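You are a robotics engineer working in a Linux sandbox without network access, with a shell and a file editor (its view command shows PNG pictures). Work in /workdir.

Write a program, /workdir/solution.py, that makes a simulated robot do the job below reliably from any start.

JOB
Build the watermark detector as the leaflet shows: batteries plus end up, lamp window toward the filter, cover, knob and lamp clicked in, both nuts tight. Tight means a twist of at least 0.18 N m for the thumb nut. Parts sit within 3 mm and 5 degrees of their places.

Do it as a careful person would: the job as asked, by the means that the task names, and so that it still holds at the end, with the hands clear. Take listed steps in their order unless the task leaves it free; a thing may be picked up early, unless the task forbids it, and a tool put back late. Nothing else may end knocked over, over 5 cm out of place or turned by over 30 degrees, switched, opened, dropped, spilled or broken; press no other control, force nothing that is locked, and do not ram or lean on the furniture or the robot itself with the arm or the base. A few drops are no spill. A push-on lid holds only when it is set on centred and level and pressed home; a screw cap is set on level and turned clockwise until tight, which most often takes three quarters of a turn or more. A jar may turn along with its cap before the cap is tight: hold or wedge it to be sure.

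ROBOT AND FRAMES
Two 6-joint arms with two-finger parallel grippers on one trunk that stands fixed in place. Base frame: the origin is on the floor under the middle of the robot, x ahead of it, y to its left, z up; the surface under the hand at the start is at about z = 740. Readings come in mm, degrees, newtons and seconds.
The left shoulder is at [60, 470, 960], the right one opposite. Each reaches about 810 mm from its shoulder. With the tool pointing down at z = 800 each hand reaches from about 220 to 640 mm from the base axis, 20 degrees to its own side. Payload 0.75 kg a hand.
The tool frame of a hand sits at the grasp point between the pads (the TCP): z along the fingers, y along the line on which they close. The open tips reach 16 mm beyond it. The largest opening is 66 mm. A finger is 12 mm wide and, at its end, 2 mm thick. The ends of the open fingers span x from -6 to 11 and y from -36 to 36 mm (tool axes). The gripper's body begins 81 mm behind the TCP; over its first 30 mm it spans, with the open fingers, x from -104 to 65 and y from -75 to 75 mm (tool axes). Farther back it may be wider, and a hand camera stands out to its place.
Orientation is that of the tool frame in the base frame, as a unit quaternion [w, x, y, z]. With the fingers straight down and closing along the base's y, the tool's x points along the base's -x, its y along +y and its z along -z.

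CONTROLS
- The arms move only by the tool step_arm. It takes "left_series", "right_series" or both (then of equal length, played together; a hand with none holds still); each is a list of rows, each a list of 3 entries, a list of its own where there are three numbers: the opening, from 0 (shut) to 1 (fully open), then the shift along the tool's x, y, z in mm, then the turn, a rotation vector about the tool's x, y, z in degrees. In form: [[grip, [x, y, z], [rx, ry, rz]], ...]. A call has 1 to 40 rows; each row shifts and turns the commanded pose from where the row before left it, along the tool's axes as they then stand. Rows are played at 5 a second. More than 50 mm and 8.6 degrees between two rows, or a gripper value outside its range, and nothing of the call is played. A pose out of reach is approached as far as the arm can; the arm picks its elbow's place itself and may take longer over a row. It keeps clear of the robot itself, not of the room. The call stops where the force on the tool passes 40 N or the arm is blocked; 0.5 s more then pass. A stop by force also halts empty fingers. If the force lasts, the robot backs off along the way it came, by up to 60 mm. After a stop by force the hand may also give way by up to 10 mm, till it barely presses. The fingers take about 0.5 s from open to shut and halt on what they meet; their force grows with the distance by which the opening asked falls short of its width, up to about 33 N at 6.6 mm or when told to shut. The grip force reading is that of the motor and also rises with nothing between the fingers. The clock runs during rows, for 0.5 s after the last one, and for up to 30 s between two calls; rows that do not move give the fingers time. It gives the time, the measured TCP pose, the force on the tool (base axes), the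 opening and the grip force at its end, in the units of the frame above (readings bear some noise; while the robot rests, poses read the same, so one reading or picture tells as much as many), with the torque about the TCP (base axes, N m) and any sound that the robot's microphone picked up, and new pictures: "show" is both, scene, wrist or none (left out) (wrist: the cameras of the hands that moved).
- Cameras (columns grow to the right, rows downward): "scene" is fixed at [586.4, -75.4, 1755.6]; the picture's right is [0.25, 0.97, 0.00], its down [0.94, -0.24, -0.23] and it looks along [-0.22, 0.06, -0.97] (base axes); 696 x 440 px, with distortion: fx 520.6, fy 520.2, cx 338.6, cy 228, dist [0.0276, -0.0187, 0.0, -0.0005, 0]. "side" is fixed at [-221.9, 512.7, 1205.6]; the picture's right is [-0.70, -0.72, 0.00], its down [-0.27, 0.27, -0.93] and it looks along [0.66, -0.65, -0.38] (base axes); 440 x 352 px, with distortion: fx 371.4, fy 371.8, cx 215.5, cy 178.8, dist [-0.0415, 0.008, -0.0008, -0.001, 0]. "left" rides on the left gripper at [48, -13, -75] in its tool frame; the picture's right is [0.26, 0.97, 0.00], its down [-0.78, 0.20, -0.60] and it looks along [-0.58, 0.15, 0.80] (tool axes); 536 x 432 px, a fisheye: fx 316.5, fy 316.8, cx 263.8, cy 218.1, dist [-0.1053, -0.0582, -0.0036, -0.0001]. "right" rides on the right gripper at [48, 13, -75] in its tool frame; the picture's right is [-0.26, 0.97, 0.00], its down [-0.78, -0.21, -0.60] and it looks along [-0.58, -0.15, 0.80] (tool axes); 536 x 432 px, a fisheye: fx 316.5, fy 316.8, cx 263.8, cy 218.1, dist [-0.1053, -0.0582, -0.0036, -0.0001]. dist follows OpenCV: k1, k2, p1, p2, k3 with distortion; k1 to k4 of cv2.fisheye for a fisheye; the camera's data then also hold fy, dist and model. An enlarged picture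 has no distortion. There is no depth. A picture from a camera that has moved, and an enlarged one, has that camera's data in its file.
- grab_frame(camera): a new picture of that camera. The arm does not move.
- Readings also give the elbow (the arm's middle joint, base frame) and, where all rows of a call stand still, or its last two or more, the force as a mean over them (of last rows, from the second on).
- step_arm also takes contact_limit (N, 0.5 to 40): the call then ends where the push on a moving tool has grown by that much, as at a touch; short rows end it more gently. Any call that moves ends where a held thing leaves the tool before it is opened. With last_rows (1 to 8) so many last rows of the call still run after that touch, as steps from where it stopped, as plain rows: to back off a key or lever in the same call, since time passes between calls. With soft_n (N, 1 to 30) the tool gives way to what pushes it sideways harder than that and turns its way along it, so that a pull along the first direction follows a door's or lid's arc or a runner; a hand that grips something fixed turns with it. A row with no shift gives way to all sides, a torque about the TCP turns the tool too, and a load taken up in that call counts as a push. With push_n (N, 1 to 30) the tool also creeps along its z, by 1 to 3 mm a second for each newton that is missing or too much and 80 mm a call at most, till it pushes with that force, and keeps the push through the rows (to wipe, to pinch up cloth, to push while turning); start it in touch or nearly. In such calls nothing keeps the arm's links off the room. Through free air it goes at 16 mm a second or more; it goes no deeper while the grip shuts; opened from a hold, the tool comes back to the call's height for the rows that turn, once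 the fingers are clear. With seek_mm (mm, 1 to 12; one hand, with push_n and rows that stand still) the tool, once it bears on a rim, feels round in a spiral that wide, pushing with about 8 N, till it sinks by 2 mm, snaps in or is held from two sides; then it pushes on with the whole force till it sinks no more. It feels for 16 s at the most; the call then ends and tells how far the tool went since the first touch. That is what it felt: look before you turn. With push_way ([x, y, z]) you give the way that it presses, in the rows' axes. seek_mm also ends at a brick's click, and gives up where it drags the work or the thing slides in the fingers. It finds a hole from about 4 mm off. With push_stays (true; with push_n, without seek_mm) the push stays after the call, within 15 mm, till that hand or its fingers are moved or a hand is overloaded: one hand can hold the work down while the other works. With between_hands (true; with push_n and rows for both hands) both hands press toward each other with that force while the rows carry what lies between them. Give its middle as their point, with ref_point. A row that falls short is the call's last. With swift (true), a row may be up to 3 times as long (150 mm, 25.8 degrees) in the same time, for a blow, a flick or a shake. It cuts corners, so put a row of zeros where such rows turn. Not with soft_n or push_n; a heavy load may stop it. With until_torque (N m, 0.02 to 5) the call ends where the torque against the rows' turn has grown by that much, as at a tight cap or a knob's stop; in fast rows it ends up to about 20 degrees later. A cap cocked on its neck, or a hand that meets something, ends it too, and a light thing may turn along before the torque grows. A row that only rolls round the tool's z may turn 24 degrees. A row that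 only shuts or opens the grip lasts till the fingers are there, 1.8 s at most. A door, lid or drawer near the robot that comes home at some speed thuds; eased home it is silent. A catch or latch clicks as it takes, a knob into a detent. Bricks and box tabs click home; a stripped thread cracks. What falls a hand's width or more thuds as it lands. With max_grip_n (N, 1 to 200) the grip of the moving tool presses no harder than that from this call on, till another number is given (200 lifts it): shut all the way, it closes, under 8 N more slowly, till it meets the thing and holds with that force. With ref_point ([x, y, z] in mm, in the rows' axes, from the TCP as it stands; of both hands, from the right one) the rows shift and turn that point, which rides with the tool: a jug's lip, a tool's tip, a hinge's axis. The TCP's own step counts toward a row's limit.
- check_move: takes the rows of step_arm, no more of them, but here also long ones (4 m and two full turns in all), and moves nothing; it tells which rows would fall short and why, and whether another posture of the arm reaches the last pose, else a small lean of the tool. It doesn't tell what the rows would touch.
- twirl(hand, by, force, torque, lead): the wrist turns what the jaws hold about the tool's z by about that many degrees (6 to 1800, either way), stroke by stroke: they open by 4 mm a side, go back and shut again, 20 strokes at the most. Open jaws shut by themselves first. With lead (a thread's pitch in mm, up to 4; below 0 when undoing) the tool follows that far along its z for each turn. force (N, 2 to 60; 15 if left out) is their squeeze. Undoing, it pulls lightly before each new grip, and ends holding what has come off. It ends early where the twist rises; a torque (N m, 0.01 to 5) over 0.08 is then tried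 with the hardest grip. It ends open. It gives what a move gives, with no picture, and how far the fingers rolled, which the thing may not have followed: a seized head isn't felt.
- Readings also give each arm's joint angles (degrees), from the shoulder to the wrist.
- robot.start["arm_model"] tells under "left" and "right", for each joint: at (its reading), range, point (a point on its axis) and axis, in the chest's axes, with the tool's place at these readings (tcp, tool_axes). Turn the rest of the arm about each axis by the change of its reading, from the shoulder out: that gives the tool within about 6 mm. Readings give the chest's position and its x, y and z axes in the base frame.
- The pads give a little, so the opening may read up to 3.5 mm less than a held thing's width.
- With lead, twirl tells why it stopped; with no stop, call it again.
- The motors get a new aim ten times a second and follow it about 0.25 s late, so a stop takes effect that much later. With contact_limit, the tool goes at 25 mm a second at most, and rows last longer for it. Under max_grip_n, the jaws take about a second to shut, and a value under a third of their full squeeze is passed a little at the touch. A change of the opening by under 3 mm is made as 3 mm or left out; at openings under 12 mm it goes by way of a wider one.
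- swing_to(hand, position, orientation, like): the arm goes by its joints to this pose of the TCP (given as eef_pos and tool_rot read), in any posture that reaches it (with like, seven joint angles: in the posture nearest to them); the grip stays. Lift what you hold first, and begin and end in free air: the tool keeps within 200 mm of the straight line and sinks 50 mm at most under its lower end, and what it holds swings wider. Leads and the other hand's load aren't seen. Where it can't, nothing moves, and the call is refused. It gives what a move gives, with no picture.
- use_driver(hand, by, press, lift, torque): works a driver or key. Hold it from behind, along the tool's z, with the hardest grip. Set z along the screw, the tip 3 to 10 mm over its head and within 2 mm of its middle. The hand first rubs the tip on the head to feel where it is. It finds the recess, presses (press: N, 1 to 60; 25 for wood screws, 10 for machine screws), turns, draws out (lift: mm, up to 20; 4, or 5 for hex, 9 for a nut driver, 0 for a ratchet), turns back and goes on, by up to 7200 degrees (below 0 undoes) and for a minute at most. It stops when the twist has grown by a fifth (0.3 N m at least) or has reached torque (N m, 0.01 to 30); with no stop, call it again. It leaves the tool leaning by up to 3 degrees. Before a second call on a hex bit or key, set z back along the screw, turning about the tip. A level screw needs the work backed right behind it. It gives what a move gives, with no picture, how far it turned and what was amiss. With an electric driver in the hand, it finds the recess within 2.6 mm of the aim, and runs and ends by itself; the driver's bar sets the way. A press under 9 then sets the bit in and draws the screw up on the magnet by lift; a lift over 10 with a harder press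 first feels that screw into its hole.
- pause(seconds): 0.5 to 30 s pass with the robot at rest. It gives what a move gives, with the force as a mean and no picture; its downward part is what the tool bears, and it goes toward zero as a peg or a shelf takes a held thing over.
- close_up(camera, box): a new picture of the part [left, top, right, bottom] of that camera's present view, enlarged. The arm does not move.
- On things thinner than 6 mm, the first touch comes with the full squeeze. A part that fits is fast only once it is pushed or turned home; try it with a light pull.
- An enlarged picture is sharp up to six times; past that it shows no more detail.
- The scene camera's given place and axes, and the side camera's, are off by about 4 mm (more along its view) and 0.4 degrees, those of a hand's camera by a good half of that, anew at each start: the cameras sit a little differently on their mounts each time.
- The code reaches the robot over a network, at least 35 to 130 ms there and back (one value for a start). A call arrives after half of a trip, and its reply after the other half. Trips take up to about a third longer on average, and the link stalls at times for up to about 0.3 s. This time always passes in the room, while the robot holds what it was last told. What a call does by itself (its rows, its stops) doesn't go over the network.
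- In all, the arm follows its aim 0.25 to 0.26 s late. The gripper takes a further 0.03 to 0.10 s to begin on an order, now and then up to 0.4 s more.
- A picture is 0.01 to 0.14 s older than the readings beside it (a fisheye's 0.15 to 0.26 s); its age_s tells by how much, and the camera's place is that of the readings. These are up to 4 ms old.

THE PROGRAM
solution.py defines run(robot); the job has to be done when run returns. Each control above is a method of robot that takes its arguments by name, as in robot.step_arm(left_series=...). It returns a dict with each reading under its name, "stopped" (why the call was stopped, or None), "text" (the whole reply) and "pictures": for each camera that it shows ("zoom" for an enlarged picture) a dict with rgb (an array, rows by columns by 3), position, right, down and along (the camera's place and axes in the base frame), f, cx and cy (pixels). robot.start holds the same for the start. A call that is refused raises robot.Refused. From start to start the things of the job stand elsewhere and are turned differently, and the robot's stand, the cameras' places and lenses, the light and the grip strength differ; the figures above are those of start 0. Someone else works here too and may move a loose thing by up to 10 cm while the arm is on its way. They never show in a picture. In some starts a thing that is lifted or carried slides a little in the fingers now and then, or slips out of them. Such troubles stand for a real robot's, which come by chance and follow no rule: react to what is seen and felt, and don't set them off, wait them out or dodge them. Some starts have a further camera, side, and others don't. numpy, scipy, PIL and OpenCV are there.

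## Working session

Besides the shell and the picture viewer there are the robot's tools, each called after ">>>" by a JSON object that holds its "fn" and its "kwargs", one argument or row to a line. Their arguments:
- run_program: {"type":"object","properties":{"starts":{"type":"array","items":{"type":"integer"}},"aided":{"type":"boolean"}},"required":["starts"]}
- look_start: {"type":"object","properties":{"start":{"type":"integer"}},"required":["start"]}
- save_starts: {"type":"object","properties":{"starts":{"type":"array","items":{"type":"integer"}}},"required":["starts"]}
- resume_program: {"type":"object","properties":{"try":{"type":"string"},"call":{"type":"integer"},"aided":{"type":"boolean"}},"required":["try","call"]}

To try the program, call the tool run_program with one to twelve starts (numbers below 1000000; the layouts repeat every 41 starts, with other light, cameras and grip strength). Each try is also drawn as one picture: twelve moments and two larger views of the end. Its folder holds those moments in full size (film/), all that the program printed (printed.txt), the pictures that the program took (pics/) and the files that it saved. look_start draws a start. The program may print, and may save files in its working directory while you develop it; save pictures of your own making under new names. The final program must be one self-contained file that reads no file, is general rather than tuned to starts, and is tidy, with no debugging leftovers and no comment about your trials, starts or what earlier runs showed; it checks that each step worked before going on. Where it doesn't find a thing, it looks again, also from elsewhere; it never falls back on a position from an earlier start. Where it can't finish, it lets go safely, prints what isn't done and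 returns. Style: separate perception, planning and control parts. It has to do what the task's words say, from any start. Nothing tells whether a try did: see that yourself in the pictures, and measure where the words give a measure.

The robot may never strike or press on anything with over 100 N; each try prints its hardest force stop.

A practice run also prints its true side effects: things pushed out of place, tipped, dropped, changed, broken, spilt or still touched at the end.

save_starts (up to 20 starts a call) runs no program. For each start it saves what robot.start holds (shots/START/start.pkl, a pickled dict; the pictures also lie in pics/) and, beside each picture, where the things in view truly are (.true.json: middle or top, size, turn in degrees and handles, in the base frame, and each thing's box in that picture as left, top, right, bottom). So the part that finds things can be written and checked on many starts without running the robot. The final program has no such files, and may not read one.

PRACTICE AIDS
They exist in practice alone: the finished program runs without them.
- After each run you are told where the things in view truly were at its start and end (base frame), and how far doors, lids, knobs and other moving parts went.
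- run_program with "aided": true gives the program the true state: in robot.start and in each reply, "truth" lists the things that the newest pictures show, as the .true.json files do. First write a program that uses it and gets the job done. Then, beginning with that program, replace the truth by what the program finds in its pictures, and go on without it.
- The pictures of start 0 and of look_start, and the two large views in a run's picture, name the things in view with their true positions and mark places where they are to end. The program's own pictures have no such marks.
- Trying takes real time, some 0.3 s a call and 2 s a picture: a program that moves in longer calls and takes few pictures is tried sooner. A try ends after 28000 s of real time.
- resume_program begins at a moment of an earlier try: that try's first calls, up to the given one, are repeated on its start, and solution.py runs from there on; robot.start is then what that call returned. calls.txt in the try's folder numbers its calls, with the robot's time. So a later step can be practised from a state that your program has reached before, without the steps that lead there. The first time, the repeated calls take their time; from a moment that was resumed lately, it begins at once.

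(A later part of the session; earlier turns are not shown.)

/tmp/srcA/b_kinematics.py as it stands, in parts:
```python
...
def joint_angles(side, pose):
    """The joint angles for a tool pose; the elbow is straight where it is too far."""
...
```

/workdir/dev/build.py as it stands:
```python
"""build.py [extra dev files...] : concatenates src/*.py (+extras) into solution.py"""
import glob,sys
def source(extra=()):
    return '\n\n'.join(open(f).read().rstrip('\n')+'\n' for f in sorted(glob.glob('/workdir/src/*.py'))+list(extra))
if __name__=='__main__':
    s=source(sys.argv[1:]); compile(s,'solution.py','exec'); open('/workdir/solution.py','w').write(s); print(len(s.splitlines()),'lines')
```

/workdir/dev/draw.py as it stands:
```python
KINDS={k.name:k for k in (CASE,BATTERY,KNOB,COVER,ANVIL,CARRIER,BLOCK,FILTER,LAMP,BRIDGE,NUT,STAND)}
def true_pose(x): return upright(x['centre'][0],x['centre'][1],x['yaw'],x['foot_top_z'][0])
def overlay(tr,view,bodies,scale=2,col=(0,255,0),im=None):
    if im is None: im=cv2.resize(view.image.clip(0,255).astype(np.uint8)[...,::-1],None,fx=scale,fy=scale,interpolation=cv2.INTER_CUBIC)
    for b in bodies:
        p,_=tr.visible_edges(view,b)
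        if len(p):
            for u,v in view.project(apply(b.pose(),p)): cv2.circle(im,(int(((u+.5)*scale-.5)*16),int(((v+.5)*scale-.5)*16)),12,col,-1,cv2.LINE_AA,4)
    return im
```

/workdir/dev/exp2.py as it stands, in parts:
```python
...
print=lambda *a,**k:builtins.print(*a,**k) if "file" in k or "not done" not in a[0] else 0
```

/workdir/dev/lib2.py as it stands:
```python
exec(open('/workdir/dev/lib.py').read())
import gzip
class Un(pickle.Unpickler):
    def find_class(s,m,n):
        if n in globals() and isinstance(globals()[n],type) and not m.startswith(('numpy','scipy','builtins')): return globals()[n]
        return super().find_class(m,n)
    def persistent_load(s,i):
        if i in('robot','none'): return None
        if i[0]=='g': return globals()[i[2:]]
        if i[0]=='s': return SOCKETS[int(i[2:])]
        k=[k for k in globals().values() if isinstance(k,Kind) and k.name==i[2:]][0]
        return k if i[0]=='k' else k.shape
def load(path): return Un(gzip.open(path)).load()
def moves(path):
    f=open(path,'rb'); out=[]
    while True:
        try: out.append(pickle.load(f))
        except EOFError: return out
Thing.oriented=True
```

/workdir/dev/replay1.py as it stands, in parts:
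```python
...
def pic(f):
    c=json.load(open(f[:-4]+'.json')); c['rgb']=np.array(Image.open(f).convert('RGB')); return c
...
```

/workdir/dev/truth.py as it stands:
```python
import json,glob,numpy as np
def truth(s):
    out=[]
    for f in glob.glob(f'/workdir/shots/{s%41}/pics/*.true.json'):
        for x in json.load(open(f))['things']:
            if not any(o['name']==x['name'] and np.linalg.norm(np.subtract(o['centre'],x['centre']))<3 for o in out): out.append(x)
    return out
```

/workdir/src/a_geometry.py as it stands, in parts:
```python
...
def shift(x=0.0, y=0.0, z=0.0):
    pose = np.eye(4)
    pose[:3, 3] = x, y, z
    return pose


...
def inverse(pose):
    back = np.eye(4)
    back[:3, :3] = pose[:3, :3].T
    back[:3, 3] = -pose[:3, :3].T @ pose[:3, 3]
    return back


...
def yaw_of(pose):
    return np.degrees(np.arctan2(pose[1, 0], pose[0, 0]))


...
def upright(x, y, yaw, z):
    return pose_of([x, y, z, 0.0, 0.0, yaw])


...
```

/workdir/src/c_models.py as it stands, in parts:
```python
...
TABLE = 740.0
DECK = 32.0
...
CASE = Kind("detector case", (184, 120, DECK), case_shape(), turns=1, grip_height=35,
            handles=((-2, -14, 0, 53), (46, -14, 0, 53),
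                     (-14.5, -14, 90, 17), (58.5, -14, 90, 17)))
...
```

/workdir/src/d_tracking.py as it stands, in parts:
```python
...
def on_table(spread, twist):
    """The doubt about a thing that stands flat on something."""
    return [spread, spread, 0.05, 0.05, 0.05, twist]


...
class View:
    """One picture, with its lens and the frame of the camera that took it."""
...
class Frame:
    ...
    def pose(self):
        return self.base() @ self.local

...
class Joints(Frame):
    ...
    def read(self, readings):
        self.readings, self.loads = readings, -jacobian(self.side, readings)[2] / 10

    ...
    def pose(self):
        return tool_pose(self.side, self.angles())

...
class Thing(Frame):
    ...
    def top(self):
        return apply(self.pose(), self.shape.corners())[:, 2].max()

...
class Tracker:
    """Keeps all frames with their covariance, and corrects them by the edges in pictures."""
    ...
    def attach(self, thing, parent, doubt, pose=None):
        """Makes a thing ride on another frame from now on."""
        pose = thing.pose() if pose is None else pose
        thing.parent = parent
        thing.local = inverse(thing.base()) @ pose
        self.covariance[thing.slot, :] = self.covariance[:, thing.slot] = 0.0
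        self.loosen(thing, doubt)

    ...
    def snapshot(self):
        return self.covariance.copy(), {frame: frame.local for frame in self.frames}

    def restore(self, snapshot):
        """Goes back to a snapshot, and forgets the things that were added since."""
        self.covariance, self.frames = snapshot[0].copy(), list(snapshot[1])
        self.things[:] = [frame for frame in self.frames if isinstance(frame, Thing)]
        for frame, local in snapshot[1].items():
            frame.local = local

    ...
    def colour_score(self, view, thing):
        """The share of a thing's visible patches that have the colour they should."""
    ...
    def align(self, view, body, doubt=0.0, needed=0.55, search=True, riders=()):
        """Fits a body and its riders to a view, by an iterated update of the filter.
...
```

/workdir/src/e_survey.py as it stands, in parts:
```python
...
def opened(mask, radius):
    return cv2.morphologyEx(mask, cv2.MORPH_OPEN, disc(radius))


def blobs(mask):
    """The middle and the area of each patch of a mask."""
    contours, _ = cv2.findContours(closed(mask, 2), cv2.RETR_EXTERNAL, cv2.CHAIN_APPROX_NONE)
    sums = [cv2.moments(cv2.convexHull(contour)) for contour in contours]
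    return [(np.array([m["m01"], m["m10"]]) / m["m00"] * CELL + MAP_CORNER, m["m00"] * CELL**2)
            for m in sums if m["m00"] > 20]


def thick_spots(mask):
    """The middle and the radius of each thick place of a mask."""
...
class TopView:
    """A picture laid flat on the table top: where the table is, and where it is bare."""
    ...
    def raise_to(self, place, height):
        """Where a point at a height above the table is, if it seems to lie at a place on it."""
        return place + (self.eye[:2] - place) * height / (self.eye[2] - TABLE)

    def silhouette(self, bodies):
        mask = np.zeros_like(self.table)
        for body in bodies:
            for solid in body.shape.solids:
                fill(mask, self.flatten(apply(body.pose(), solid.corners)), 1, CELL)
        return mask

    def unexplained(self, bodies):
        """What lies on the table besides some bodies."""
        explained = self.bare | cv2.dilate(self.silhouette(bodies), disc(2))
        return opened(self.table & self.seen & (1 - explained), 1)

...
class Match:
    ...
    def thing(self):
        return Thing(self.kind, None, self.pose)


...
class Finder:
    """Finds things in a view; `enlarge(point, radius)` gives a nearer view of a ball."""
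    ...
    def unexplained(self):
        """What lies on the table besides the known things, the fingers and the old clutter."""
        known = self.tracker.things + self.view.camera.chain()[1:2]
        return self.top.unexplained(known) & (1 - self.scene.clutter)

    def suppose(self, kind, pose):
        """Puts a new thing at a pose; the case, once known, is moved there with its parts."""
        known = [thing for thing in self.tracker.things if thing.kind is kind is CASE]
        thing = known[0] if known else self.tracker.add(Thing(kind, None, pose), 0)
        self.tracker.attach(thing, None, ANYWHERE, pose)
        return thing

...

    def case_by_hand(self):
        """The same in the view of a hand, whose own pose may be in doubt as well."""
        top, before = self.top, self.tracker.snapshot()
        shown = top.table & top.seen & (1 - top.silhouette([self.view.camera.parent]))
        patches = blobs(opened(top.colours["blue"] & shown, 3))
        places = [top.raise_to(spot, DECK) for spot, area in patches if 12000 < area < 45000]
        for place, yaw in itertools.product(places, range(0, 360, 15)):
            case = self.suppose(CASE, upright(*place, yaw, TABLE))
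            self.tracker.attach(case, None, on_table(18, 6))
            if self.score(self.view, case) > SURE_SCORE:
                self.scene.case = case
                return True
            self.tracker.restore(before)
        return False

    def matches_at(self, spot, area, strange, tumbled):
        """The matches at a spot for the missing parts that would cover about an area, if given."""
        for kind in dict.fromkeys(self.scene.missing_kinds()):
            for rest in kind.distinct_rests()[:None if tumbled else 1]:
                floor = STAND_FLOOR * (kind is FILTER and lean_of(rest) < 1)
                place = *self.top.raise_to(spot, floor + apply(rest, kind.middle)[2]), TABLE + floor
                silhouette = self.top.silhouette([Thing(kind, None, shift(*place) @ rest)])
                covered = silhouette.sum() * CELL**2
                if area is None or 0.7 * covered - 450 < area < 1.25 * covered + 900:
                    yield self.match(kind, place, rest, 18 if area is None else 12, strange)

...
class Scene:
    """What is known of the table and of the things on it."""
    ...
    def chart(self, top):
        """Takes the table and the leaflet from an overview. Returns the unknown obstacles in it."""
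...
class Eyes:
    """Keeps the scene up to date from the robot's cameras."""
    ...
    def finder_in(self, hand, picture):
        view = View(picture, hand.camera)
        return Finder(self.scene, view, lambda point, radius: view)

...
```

View /workdir/view/m.png

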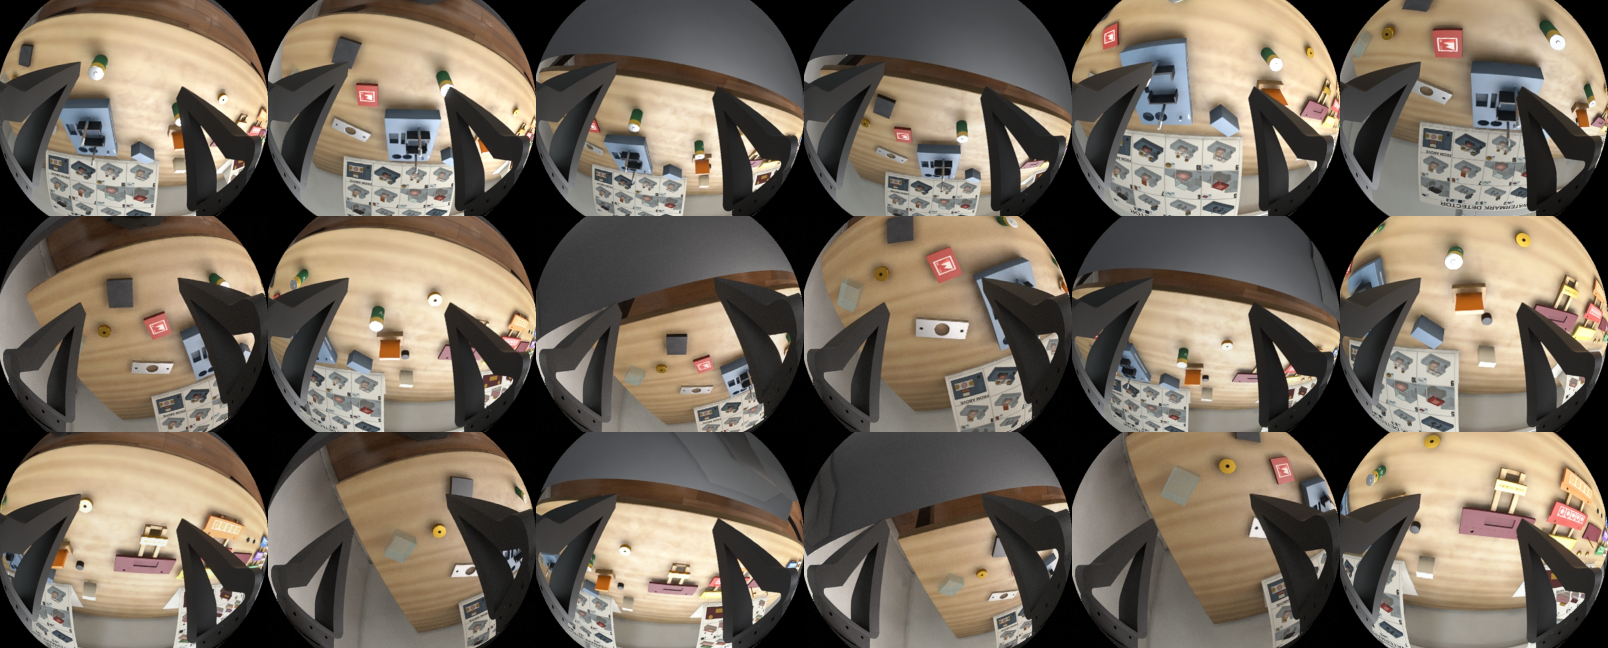

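```bash
cd /workdir && cat > /tmp/e2.py <<'EOF'
exec(open('/workdir/dev/replay1.py').read().split("if __name__")[0]); cv2.setNumThreads(1)
num=lambda f:int(f.split('/')[-1].split('_')[0]); ims=[]
def s_(s,view,thing,**k):
    share=s.tracker.align(view,thing,**k); c=s.tracker.colour_score(view,thing); SC.append((round(float(share),2),round(float(c),2),round(yaw_of(thing.pose())))); return share*(0.4+0.6*c)
Finder.score=s_
for d in sys.argv[1:]:
    p=pic(d+'/pics/003_scene.png')
    class R: start={'pictures':{'scene':p}}
    sc=Scene(); e=Eyes(R,sc); top=TopView(View(p,e.camera)); sc.chart(top); snap=sc.tracker.snapshot(); print(d,truth(int(d.split('start')[1]))[0]['centre'],truth(int(d.split('start')[1]))[0]['yaw'])
    for f in sorted(glob.glob(d+'/pics/*_left.png')+glob.glob(d+'/pics/*_right.png'),key=num)[2:8]:
        sc.tracker.restore(snap); sc.case=None; q=pic(f); side=f.split('_')[-1][:-4]; h=sc.tracker.hands[side]
        P=shift(*q['position']); P[:3,:3]=Rotation.from_matrix(np.c_[q['right'],q['down'],q['along']]).as_matrix(); h.joints.read(joint_angles(side,P@inverse(h.camera.local)))
        SC=[]; t=time.time(); fi=e.finder_in(h,q); r=fi.case_by_hand(); top=fi.top
        shown = top.table & top.seen & (1 - top.silhouette([h])); m=opened(top.colours["blue"] & shown, 3)
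        print(' ',num(f),side,r,sorted(SC)[-2:],[(s.round().tolist(),round(a)) for s,a in blobs(m) if a>4000]); ims.append(np.dstack([m*255,top.colours['blue']*120,shown*80])[150:450,200:500].astype(np.uint8))
cv2.imwrite('view/m.png',np.vstack([np.hstack(ims[i:i+6]) for i in range(0,len(ims),6)]))
EOF
python3 /tmp/e2.py runs/030_start1010 runs/030_start1020
```

```text
runs/030_start1010 [545.0, 30.0, 792.0] -168.0
  7 left False [] []
  11 left False [(0.6, 0.83, -166), (0.64, 0.8, -168)] [([725.0, -62.0], 8604), ([711.0, 30.0], 4926), ([507.0, 39.0], 17720)]
  15 left False [] [([465.0, 60.0], 10074)]
  19 left False [(0.0, 0.43, -75), (0.68, 0.38, -166)] [([700.0, -40.0], 8468), ([489.0, 50.0], 15992)]
  22 left False [] [([471.0, 19.0], 7426)]
  26 left False [(0.0, 0.6, 105), (0.64, 1.0, -166)] [([734.0, -55.0], 7968), ([719.0, 32.0], 5198), ([516.0, 42.0], 19136)]
runs/030_start1020 [510.0, 20.0, 792.0] 6.0
  7 left False [] []
  11 left False [] [([571.0, 2.0], 11912)]
  14 left False [] []
  18 left False [(0.85, 0.0, 2), (0.86, 0.0, 0)] [([745.0, -199.0], 7508), ([733.0, -84.0], 5478), ([590.0, -3.0], 14810), ([434.0, -4.0], 4158)]
  22 left True [(0.73, 1.0, -1)] [([448.0, -1.0], 10824)]
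  26 left False [(0.0, 0.86, 180), (0.63, 1.0, 1)] [([487.0, 15.0], 16236)]
```

View /workdir/view/m.png

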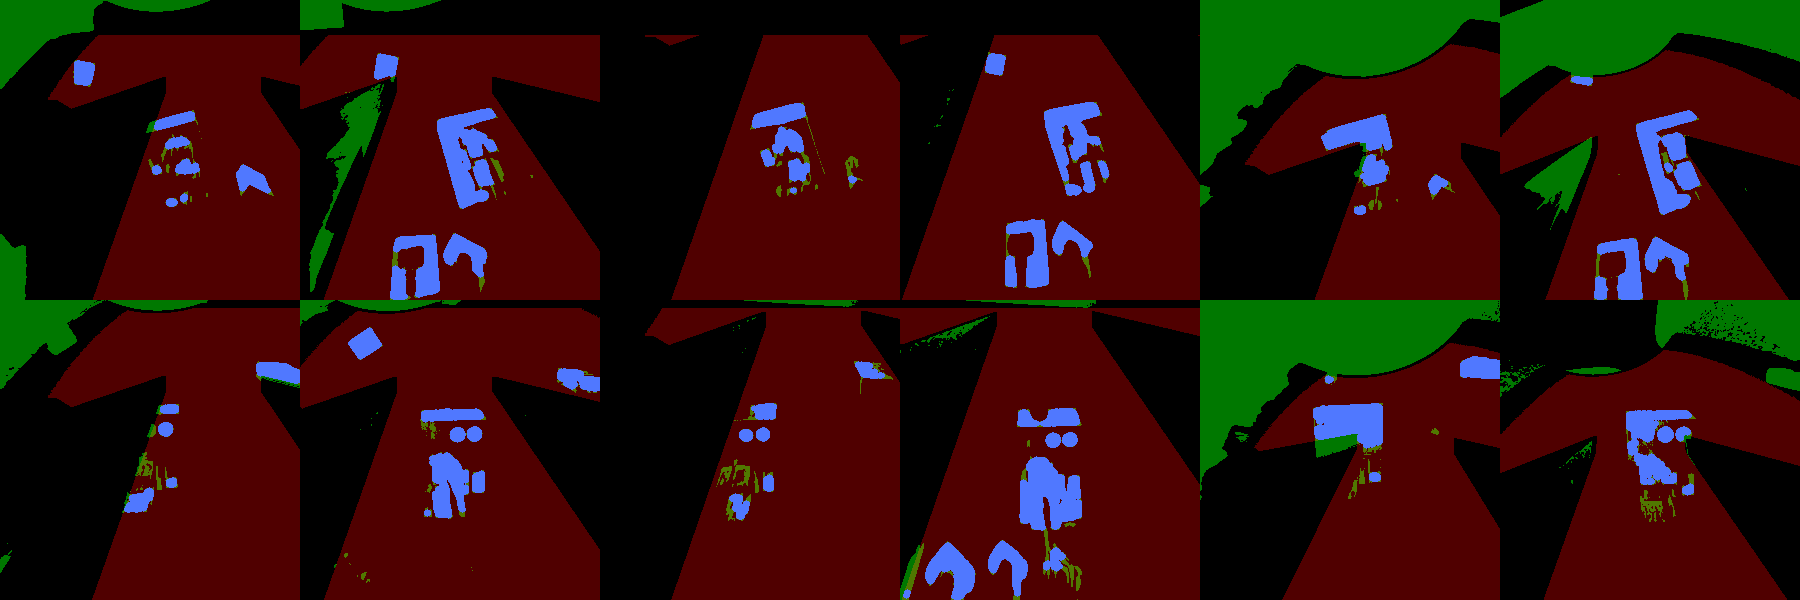

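```bash
cd /workdir && grep -n "    def align" -A42 src/d_tracking.py; cat > /tmp/p.py <<'EOF'
exec(open('/workdir/dev/files.py').read())
s=open(Ev).read()
a=s.index('    def case_by_hand(self):'); b=s.index('    def matches_at(')
s=s[:a]+'''    def case_by_hand(self):
        """The same in the view of a hand, whose own pose may be in doubt as well."""
        tracker, before = self.tracker, self.tracker.snapshot()
        spots = [spot for spot, radius in thick_spots(self.unexplained()) if 45 < radius < 90]
        for spot, yaw in itertools.product(spots, range(0, 360, 15)):
            case = self.suppose(CASE, upright(*self.top.raise_to(spot, DECK / 2), yaw, TABLE))
            tracker.attach(case, None, on_table(18, 6))
            if all(tracker.align(self.view, case, on_table(6, 3), share) for share in (0.5, 0.8)):
                self.scene.case = case
                return True
            tracker.restore(before)
        return False

'''+s[b:]
open(Ev,'w').write(s)
EOF
python3 /tmp/p.py; cat > /tmp/e2.py <<'EOF'
exec(open('/workdir/dev/replay1.py').read().split("if __name__")[0]); cv2.setNumThreads(1)
num=lambda f:int(f.split('/')[-1].split('_')[0]); ims=[]
_a=Tracker.align
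def al(s,view,thing,*a,**k):
    r=_a(s,view,thing,*a,**k); SC.append((round(float(r),2),round(yaw_of(thing.pose())))); return r
Tracker.align=al
for d in sys.argv[1:]:
    p=pic(d+'/pics/003_scene.png')
    class R: start={'pictures':{'scene':p}}
    sc=Scene(); e=Eyes(R,sc); top=TopView(View(p,e.camera)); sc.chart(top); snap=sc.tracker.snapshot(); print(d,truth(int(d.split('start')[1]))[0]['centre'],truth(int(d.split('start')[1]))[0]['yaw'])
    for f in sorted(glob.glob(d+'/pics/*_left.png')+glob.glob(d+'/pics/*_right.png'),key=num)[2:8]:
        sc.tracker.restore(snap); sc.case=None; q=pic(f); side=f.split('_')[-1][:-4]; h=sc.tracker.hands[side]
        P=shift(*q['position']); P[:3,:3]=Rotation.from_matrix(np.c_[q['right'],q['down'],q['along']]).as_matrix(); h.joints.read(joint_angles(side,P@inverse(h.camera.local)))
        SC=[]; t=time.time(); fi=e.finder_in(h,q); sp=[(s.round().tolist(),round(a)) for s,a in thick_spots(fi.unexplained()) if a>35]; r=fi.case_by_hand()
        print(' ',num(f),side,'%.0fs'%(time.time()-t),r and sc.case.pose()[:2,3].round(),sorted(SC)[-2:],sp)
EOF
(python3 /tmp/e2.py runs/030_start1010 runs/030_start1020 > /tmp/m0.txt 2>&1 & python3 /tmp/e2.py runs/029_start1000 runs/029_start1030 > /tmp/m1.txt 2>&1; wait); cat /tmp/m0.txt /tmp/m1.txt | cut -c1-190
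```

```text
427:    def align(self, view, body, doubt=0.0, needed=0.55, search=True, riders=()):
428-        """Fits a body and its riders to a view, by an iterated update of the filter.
429-
430-        Returns the share of their edges that match. If that is less than needed, or if the fit
431-        is out of all proportion to the doubts, it changes nothing and returns 0.
432-        """
433-        edges = self.edges_in(view, [body, *riders])
434-        if not edges:
435-            return 0.0
436-        before = self.snapshot()
437-        self.loosen(body, doubt)
438-        for rider in riders:
439-            self.loosen(rider, on_table(0.1, 0.1))
440-        pixels, normals, rates, twists = self.linearise_all(view, edges)
441-        prior, gain = twists @ self.covariance @ twists.T, self.covariance @ twists.T
442-        involved = {*riders, *body.chain(), *view.camera.chain()}
443-
444-        def move(pull, frames):
445-            for frame in frames:
446-                frame.local = frame.moved(before[1][frame], gain[frame.slot] @ pull)
447-
448-        pull = np.zeros(len(prior))
449-        if search and (rates @ prior * rates).sum(axis=(1, 2)).mean() > 2.5**2:
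450-            twist = self.search(view, pixels, normals, rates, prior)
451-            pull = np.linalg.pinv(prior, rcond=1e-14) @ twist
452-        for k, spread in enumerate((2.5, 1.8, 1.3, 1.0, 0.8, 0.8)):
453-            move(pull, involved)
454-            if k in (0, 3):
455-                shown = self.edges_in(view, edges)
456-                edges.update(shown)
457-            pixels, normals, rates, _ = self.linearise_all(view, edges)
458-            offsets, clear = view.nearest_edges(pixels, normals, spread)
459-            rows = np.einsum("ni,nij->nj", normals, rates)
460-            shifts = rows.reshape(len(rows), -1, 6)[..., :3]
461-            noise = PIXEL_NOISE**2 + MODEL_NOISE**2 * (shifts**2).sum(axis=(1, 2))
462-            counts = np.array([len(points) for points, _ in edges.values()])
463-            weights = np.repeat(np.minimum(0.5, 50 / counts), counts) * clear / noise
464-            weights /= (1 + (offsets / (1.5 * spread)) ** 2) ** 2
465-            information = rows.T @ (rows * weights[:, None])
466-            blend = np.linalg.inv(np.eye(len(prior)) + information @ prior)
467-            pull = blend @ (rows.T @ (weights * offsets) + information @ prior @ pull)
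468-        share = np.mean((offsets**2 < 6 * noise) & (clear > 0.25))
469-        if not shown or share < needed or pull @ prior @ pull > 40 * np.sqrt(len(edges)):
runs/030_start1010 [545.0, 30.0, 792.0] -168.0
  7 left 5s [562.  42.] [(0.89, -167), (0.9, -167)] [([548.0, 54.0], 70)]
  11 left 6s [553.  33.] [(0.61, -166), (0.89, -169)] [([492.0, 46.0], 64), ([660.0, 40.0], 48), ([674.0, -26.0], 41), ([676.0, -46.0], 42), ([678.0, -70.0], 41)]
  15 left 6s [561.  51.] [(0.86, -166), (0.88, -166)] [([530.0, 76.0], 69), ([686.0, 412.0], 83)]
  19 left 5s [550.  45.] [(0.64, -166), (0.87, -167)] [([472.0, 54.0], 63), ([660.0, -42.0], 56)]
  22 left 6s [570.  53.] [(0.93, -165), (0.93, -165)] [([476.0, 462.0], 41), ([490.0, 514.0], 40), ([582.0, 64.0], 50)]
  26 left 14s [569.  48.] [(0.94, -166), (0.95, -166)] [([482.0, 22.0], 46), ([604.0, 68.0], 57), ([646.0, 64.0], 57)]
runs/030_start1020 [510.0, 20.0, 792.0] 6.0
  7 left 1s [517.  15.] [(0.92, 3), (0.93, 3)] [([580.0, 16.0], 48)]
  11 left 1s [514.   3.] [(0.91, 1), (0.92, 1)] [([506.0, 8.0], 68), ([548.0, 8.0], 68)]
  14 left 1s [515.   0.] [(0.92, 2), (0.92, 2)] [([358.0, 246.0], 36), ([574.0, -6.0], 66)]
  18 left 2s [515.  -9.] [(0.85, 1), (0.85, 1)] [([506.0, 0.0], 68)]
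  22 left 16s False [(0.63, 81), (0.68, 169)] [([444.0, 22.0], 40), ([446.0, -24.0], 47), ([506.0, 548.0], 50)]
  26 left 1s [508.   2.] [(0.88, 1), (0.92, 1)] [([472.0, 8.0], 58), ([572.0, 24.0], 71)]
runs/029_start1000 [463.0, 14.0, 792.0] 107.0
  7 left 4s [465.  18.] [(0.92, 109), (0.93, 109)] [([504.0, 50.0], 54)]
  11 left 3s [458.   1.] [(0.96, 105), (0.96, 105)] [([504.0, -6.0], 87)]
  15 left 3s [460.  10.] [(0.91, 107), (0.91, 107)] [([242.0, -148.0], 36), ([520.0, 22.0], 77)]
  19 left 1s False [] [([522.0, -8.0], 96), ([756.0, 342.0], 42)]
  22 left 5s [455.  10.] [(0.77, 107), (0.92, 106)] [([442.0, 46.0], 48), ([460.0, -48.0], 39), ([490.0, 418.0], 35), ([504.0, 548.0], 42), ([506.0, 484.0], 36)]
  26 left 4s [455.   2.] [(0.94, 104), (0.94, 104)] [([480.0, 278.0], 39), ([498.0, -14.0], 82), ([510.0, 400.0], 41)]
runs/029_start1030 [504.0, 87.0, 792.0] -59.0
  7 left 7s [501.  94.] [(0.89, -59), (0.9, -59)] [([510.0, 94.0], 74), ([528.0, 68.0], 75)]
  11 left 8s [498.  86.] [(0.88, -60), (0.88, -60)] [([378.0, 368.0], 35), ([512.0, 70.0], 74)]
  14 left 7s [500.  99.] [(0.86, -58), (0.87, -58)] [([498.0, 112.0], 76), ([532.0, 36.0], 88)]
  18 left 5s [497.  86.] [(0.85, -60), (0.87, -60)] [([500.0, 76.0], 75)]
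  22 left 8s [504.  96.] [(0.9, -57), (0.9, -57)] [([376.0, 344.0], 35), ([452.0, 462.0], 37), ([458.0, 506.0], 37), ([496.0, 104.0], 70)]
  26 left 10s False [(0.0, 165), (0.0, 180)] [([438.0, 122.0], 41), ([510.0, 26.0], 45), ([546.0, 46.0], 42)]
```

```bash
cd /workdir && sed -n 213,340p src/h_skills.py; cat src/g_control.py
```

```text
    def slide_case(self, step):
        """Draws the case over the table by one of its brackets."""
        case = self.scene.case
        picks = Planner(self.scene).picks(CASE, case.pose())
        picks = Planner(self.scene, case).feasible(picks, shift(*step) @ case.pose())
        if not picks:
            raise Trouble("the case cannot be moved within reach")
        arm, grasp = self.arms[picks[0].side], picks[0].grasp
        self.grip(arm, case, grasp)
        self.mind_table()
        if self.scene.stale:
            raise Trouble("something may lie in the case's way")
        start = arm.hand.pose()
        arm.glide(shift(*(step + 6 * unit(step))) @ start, 0.15)
        arm.relax()
        moved = shift(*(arm.hand.pose() - start)[:2, 3])
        self.tracker.attach(case, None, on_table(4, 3), moved @ case.pose())
        arm.set_fingers(opening_for(grasp.width, PICK_ROOM))
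        arm.rise(95)
        self.watch(arm, case)

    # Fitting

    def enter(self, arm, socket, seat):
        """Brings a held part's foot into the mouth of its socket."""
        def mouth(height=0.0):
            return self.scene.case.pose() @ shift(z=socket.mouth - socket.seat + height) @ seat

        part = self.held(arm)
        depth, leeway = (2.2, 2.5) if socket.mouth - socket.seat > 4 else (0.0, 0.9)
        self.travel(arm, mouth(20) @ inverse(part.local))
        for _ in range(4):
            if self.scene.case not in self.watch(arm, part):
                self.mind_table()
            arm.glide(mouth(6) @ inverse(part.local))
            self.watch(arm, part)
            arm.trim(part, mouth(), 0.4, 10 if part.kind.is_round else 0.4, tries=8)
            for rubs in range(4):
                height = (part.pose() - mouth())[2, 3]
                arm.dip(height + 5, insist=height > 2)
                self.watch(arm, part)
                miss = (part.pose() - mouth())[:3, 3]
                if miss[2] < -depth and np.hypot(*miss[:2]) < leeway:
                    return
                arm.rub(part, mouth(), 0.5 + rubs)
            arm.glide(mouth(16) @ inverse(part.local))
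        raise Trouble(f"the {part.kind.name} does not go in")

    def push_home(self, arm, socket, seat):
        """Takes a held part from the mouth of its socket to its seat, and through its click."""
        part, case = self.held(arm), self.scene.case
        for tries in range(7):
            self.lower(arm, case.pose() @ seat)
            for force in CLICK_FORCES:
                if socket.clicks and not arm.clicks:
                    arm.press(force)
            arm.relax()
            self.watch(arm, part)
            is_home = arm.clicks > 0 if socket.clicks else self.scene.is_seated(part, seat)
            if is_home:
                return
            if socket.clicks or tries % 3 == 2:
                arm.rise(4)
            above = case.pose() @ seat
            above[2, 3] = part.pose()[2, 3]
            arm.rub(part, above, 0.7 if tries % 3 == 1 else 0.3)
            arm.dip(5)
        raise Trouble(f"the {part.kind.name} does not go home")

    def go_to_nut(self, socket):
        """Sets an open hand round the nut on a stud. Returns the arm and its span of rolls."""
        planner = Planner(self.scene)
        strokes = {arm: planner.stroke(side, socket) for side, arm in self.arms.items()}
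        arm = min(strokes, key=lambda arm: strokes[arm][0] + arm.parked)
        cost, tool, span = strokes[arm]
        if cost == np.inf:
            raise Trouble("no hand can turn the nut")
        arm.opening = NUT_OPENING
        tool = inverse(self.scene.case.pose()) @ tool
        self.travel(arm, shift(z=36) @ self.scene.case.pose() @ tool)
        self.watch(arm, self.scene.case)
        arm.glide(shift(z=2) @ self.scene.case.pose() @ tool)
        return arm, span

    def grip_nut(self, arm, nut, socket):
        self.look(arm, nut)
        goal = arm.hand.pose()
        goal[:3, 3] = (self.scene.case.pose() @ nut_grip(socket))[:3, 3]
        self.reach(arm, goal, 2.5)
        arm.relax()
        arm.set_fingers(0)
        if abs(arm.gap - NUT.size[0]) > 5:
            raise Trouble("the fingers missed the nut")

    def turn_nut(self, nut, socket, angle):
        """Turns a nut clockwise by an angle, or till it is snug. Returns whether it is."""
        arm, span = self.go_to_nut(socket)
        (start, end), torque = (span, SNUG_TORQUE) if angle > 0 else (span[::-1], None)
        turned, snug = 0.0, False
        for _ in range(45):
            self.grip_nut(arm, nut, socket)
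            rolled, snug = arm.roll(min(angle - turned, end - arm.command[5], key=abs), 15, torque)
            turned += rolled
            nut.local = shift(z=-THREAD_PITCH * rolled / 360) @ nut.local
            arm.set_fingers(NUT_OPENING)
            if snug or abs(turned) > abs(angle) - 15:
                break
            arm.roll(start - arm.command[5], 23)
        arm.rise(36)
        self.look(arm, nut)
        return snug

    def draw_tight(self, nut, socket):
        """Turns a snug nut on till it is tight. Returns its twist, less the wrist's friction."""
        arm, (start, end) = self.go_to_nut(socket)
        for _ in range(4):
            last_two, friction = (0.0, 0.0), max(0.0, arm.feel_twist())
            self.grip_nut(arm, nut, socket)
            while min(last_two) < TIGHT_TORQUE and arm.command[5] < min(end, start + 150):
                last_two = last_two[1], arm.feel_twist() - friction
            arm.set_fingers(NUT_OPENING)
            if min(last_two) >= TIGHT_TORQUE:
                break
            arm.roll(start - arm.command[5], 23)
        arm.rise(36)
        return min(last_two)
# ======================================================================================
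# Control: one soft arm with friction in its joints
# ======================================================================================

FRICTION = np.array([0.13, 0.44, 0.0, 0.14, 0.27, 0.25])
FRICTION_BY_LOAD = np.array([0.0, 0.97, 0.75, 0.0, 0.0, 0.0])
DROOP = np.array([0.0, 0.24, 0.0, 0.0, -0.05, 0.0])
DROOP_BY_LOAD = np.array([0.0, -2.06, -0.62, -1.5, -1.5, 0.0])
STIFFNESS = np.array([2.7, 4.0, 3.7, 1.5, 2.5, 1.0])
SHOULDER_ONLY, ROLL_ONLY = np.eye(6)[[1, 5]]
JOINT_SIGNS = {"left": np.array([-1, 1, 1, -1, 1, -1]), "right": np.ones(6)}
ROW_SHIFT, ROW_TURN, MOST_ROWS = 44.0, 8.0, 40
LEAST_ELBOW = 22.0


class Stopped(Trouble):
    """The robot ended a move early."""


def joint_readings(side, reply):
    """An arm's joint angles, made finer by its pose reading."""
    rough = np.delete(reply[f"{side}_joint angles"], 2) * JOINT_SIGNS[side]
    pose, axes = tool_pose(side, rough), Rotation.from_quat(np.roll(reply[f"{side}_tool_rot"], -1))
    twist = (axes * Rotation.from_matrix(pose[:3, :3].T)).as_rotvec(degrees=True)
    miss = np.r_[reply[f"{side}_eef_pos"] - pose[:3, 3], twist]
    weights = np.repeat([0.6, 0.9], 3)
    rates = jacobian(side, rough) * weights[:, None]
    return rough + np.linalg.solve(rates.T @ rates + np.eye(6), rates.T @ (miss * weights))


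def within_limits(command):
    """A command that the joints can follow. The elbow stays bent, as a straight arm sways."""
    lack = max(0, LEAST_ELBOW - command[2], 2 * (command[1] - JOINT_HIGH[1] + 0.4))
    command = command + lack * np.array([0, -0.5, 1, 0, -0.5, 0])
    return command.clip(JOINT_LOW + [1, 1, 0, 1, -5, 1], JOINT_HIGH - 0.4)


def rows_needed(side, first, second):
    """How many rows, at the least, it takes from one set of joint angles to another."""
    step = six_of(inverse(tool_pose(side, first)) @ tool_pose(side, second))
    return max(np.linalg.norm(step[:3]) / ROW_SHIFT, np.linalg.norm(step[3:]) / ROW_TURN)


class Arm:
    """Moves a hand to true poses. Each joint's command leads its aim by its droop and friction."""

    def __init__(self, robot, hand):
        self.robot, self.hand, self.side = robot, hand, hand.side
        self.opening, self.parked, self.clicks = FULL_GAP, False, 0
        self.sag = {-1: 0.0, 0: 0.0, 1: 0.0}
        self.take(robot.start)
        self.lose_command()

    def take(self, reply):
        self.reply, self.readings = reply, joint_readings(self.side, reply)
        self.gap = reply[f"{self.side}_finger_gap"]
        self.clicks += sum(line.startswith("heard") and ("snap" in line or "click" in line)
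                           for line in reply["text"].splitlines())
        self.hand.joints.read(self.readings)
        self.hand.shape = fingers_shape(self.gap)

    def lose_command(self):
        """After a stop, the robot's command is only known to lie near the readings."""
        self.command, self.heading, self.adrift = self.readings, np.zeros(6), True

    def lifts(self):
        """How far the hand rises for a degree of each joint."""
        return jacobian(self.side, self.readings)[2]

    def command_for(self, readings):
        """The command under which the joints, headed as they are, come to rest at some readings."""
        loads = -jacobian(self.side, readings)[2] / 10
        lag = DROOP + DROOP_BY_LOAD * loads + self.heading * (FRICTION + FRICTION_BY_LOAD * loads)
        return readings + lag + SHOULDER_ONLY * self.sag[self.heading[1]]

    def excess(self):
        """How far the command lies beyond what it takes to keep the joints where they are."""
        return self.command - self.command_for(self.readings)

    def send(self, steps, **options):
        rows = [[self.opening / FULL_GAP, step[:3].tolist(), step[3:].tolist()] for step in steps]
        self.parked = False
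        for first in range(0, len(rows), MOST_ROWS):
            series = {f"{self.side}_series": rows[first:first + MOST_ROWS]}
            self.take(self.robot.step_arm(**series, **options))
            if self.reply["stopped"]:
                self.lose_command()
                raise Stopped(self.reply["stopped"])

    def play(self, commands):
        """Sends joint commands as rows of tool steps."""
        steps = []
        for command in map(within_limits, commands):
            count = 2 + int(rows_needed(self.side, self.command, command))
            poses = [tool_pose(self.side, q) for q in np.linspace(self.command, command, count)]
            steps += [six_of(inverse(a) @ b) for a, b in itertools.pairwise(poses)]
            self.command = command
        self.send(steps)

    def ease_to(self, command):
        self.play(np.linspace(self.command, command, 5)[1:])

    def steer(self, aims):
        """Takes the joints through a series of readings."""
        commands, anchor = [self.command], self.readings
        for aim in aims:
            moves = abs(aim - anchor) > 0.02
            self.heading = np.where(moves, np.sign(aim - anchor), self.heading)
            anchor = np.where(moves, aim, anchor)
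            commands.append(np.where(moves, self.command_for(aim), commands[-1]))
        self.play(commands[1:] + commands[-1:])

    def move(self, poses, pace):
        """Goes through true tool poses, gently at both ends of the way."""
        stops = in_steps([self.readings] + [self.hand.readings_for(pose) for pose in poses], 4)
        lengths = [rows_needed(self.side, a, b) + 1e-9 for a, b in itertools.pairwise(stops)]
        marks = np.cumsum([0, *np.maximum(lengths, abs(np.diff(stops[:, 2])) / ROW_TURN)])
        rows = np.arange(np.ceil(marks[-1] / pace + min(3.0, 8 * marks[-1])))
        speeds = np.minimum(np.minimum(rows, rows[::-1]) + 0.6, 3)
        progress = np.cumsum(speeds) / speeds.sum() * marks[-1]
        self.steer(np.array([np.interp(progress, marks, joint) for joint in stops.T]).T)

    def learn_sag(self):
        """After a move through free air, corrects the shoulder's lag by the height missed."""
        miss = self.lifts() @ self.excess() / self.lifts()[1]
        self.sag[self.heading[1]] += 0.3 * np.clip(miss, -0.5, 0.5)

    def glide(self, pose, pace=0.3):
        """Goes to a true tool pose along a straight line."""
        start = self.hand.pose()
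        step = six_of(inverse(start) @ pose)
        shares = np.linspace(0, 1, 2 + int(np.linalg.norm(step) / 10))[1:]
        self.move([start @ pose_of(share * step) for share in shares], pace)

    def height(self):
        return self.hand.pose()[2, 3]

    def rise(self, height):
        self.glide(shift(z=height) @ self.hand.pose())

    def rates_at(self, frame):
        """How a frame that rides on the hand shifts and turns for a degree of each joint."""
        rates = jacobian(self.side, self.hand.joints.angles())
        rates[:3] += np.cross(np.radians(rates[3:].T), (frame.pose() - self.hand.pose())[:3, 3]).T
        return rates

    def miss(self, frame, goal):
        """How a frame on the hand would miss a goal in x, y and yaw if the shoulder lowered it."""
        arc, way = self.rates_at(frame)[:3, 1], (goal - frame.pose())[:3, 3]
        return np.r_[way[:2] - arc[:2] * way[2] / arc[2], six_of(goal @ inverse(frame.pose()))[5]]

    def trim(self, frame, goal, shift_allowed, turn_allowed, tries):
        """Takes out a small miss with the wrist's joints, which stick the least."""
        allowed = np.array([[shift_allowed], [shift_allowed], [turn_allowed]])
        for _ in range(tries):
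            miss = self.miss(frame, goal)
            if np.hypot(*miss[:2]) < shift_allowed and abs(miss[2]) < turn_allowed:
                break
            rates = self.rates_at(frame)[[0, 1, 5], 3:]
            step = np.r_[0, 0, 0, np.linalg.solve(rates, miss).clip(-3, 3)]
            step[3:] *= np.linalg.norm(rates * step[3:] / allowed, axis=0) > 0.55
            heading = np.where(step != 0, np.sign(step), self.heading)
            onward, self.heading = heading == self.heading, heading
            wanted, least = self.command_for(self.readings + step), self.command + 0.5 * step
            too_short = onward & ((wanted - least) * heading < 0)
            self.play([np.where((step == 0) | too_short, least, wanted)])

    def dip(self, depth, insist=True):
        """Lowers the hand by its shoulder; if it insists, on top of any push. Returns how far."""
        before = self.height()
        if depth > 0.3:
            push = max(0, self.excess()[1]) if insist and self.heading[1] > 0 else 0
            self.steer([self.readings + SHOULDER_ONLY * (push - depth / self.lifts()[1])])
        return before - self.height()

    def rub(self, frame, goal, past):
        """Slides a held part that bears on a rim toward a goal, aiming past it for the friction."""
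        miss = self.miss(frame, goal)
        miss[:2] += past * unit(miss[:2])
        rates = self.rates_at(frame)[[0, 1, 5], 3:]
        step = np.r_[0, 0, 0, np.linalg.solve(rates, miss).clip(-2, 2)]
        moves = abs(step) > [1, 1, 1, 0.12, 0.12, 0.4]
        self.heading = np.where(moves, np.sign(step), self.heading)
        wanted = self.command_for(self.readings) + step + 0.1 * self.heading
        self.ease_to(np.where(moves, wanted, self.command))

    def press(self, force):
        """Pushes straight down on what the hand bears on."""
        self.heading = np.sign(-self.lifts()) * [0, 1, 1, 0, 0, 0]
        torques = -force * np.degrees(self.lifts()) / 1000
        self.ease_to(self.command_for(self.readings) + torques / STIFFNESS)

    def relax(self):
        """Takes the strain off the joints where they stand."""
        self.heading = np.zeros(6)
        self.play([self.command_for(self.readings)])

    def roll(self, angle, pace, torque=None):
        """Rolls the hand by `pace` degrees a row. Returns how far, and whether it met a torque."""
        count, start = int(np.ceil(abs(angle) / pace)), self.readings[5]
        options = {"until_torque": torque} if torque else {}
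        self.command = self.command + ROLL_ONLY * angle
        try:
            self.send([ROLL_ONLY * angle / count for _ in range(count)], **options)
        except Stopped as stop:
            if "torque" not in str(stop):
                raise
            self.relax()
            return self.readings[5] - start, True
        return self.readings[5] - start, False

    def feel_twist(self):
        """Rolls the hand on a little, and returns the torque that then resists it."""
        self.roll(5, 2.5)
        return -tool_pose(self.side, self.readings)[:3, 2] @ self.reply[f"{self.side}_ft_torque"]

    def set_fingers(self, opening):
        self.opening = float(opening)
        self.play([self.command] * 2)

    def swing(self, pose):
        """Goes to a pose of the readings by the robot's joint move, which resets its command."""
        angles = joint_angles(self.side, pose)
        orientation = np.roll(Rotation.from_matrix(pose[:3, :3]).as_quat(), 1)
        like = np.insert(angles * JOINT_SIGNS[self.side], 2, 0.0)
        self.take(self.robot.swing_to(hand=self.side, position=pose[:3, 3].tolist(),
                                      orientation=orientation.tolist(), like=like.tolist()))
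        self.command, self.heading, self.adrift = angles, np.zeros(6), False

    def picture(self):
        """A picture from the hand's camera, which lags, once the arm has come to rest."""
        self.take(self.robot.pause(seconds=0.5))
        return self.robot.grab_frame(camera=self.side)["pictures"][self.side]
```

```bash
cd /workdir && python3 dev/lint.py; python3 dev/build.py; grep -n -i -E "trial|start [0-9]|earlier|debug|open\(|pickle|truth" solution.py
```

```text
unused ['run']
attrs only stored set()
undefined x top
undefined z top
undefined socket top
undefined self top
other attrs {'as_quat', 'equations', 'cached_property', 'Refused', 'step_arm', 'swing_to', 'pairwise', 'standard_normal', 'default_rng', 'as_matrix', 'cache', 'from_quat', 'as_rotvec', '_replace', 'pause', 'from_matrix', 'close_up', 'start', 'freedoms', 'product', 'grab_frame'}
blank runs 0 trailing 0 long 0
2741 lines
```

```bash
cd /workdir && rm -rf /tmp/src031 && cp -r src /tmp/src031 && cp solution.py /tmp/solution031.py
```

```text
(no output)
```

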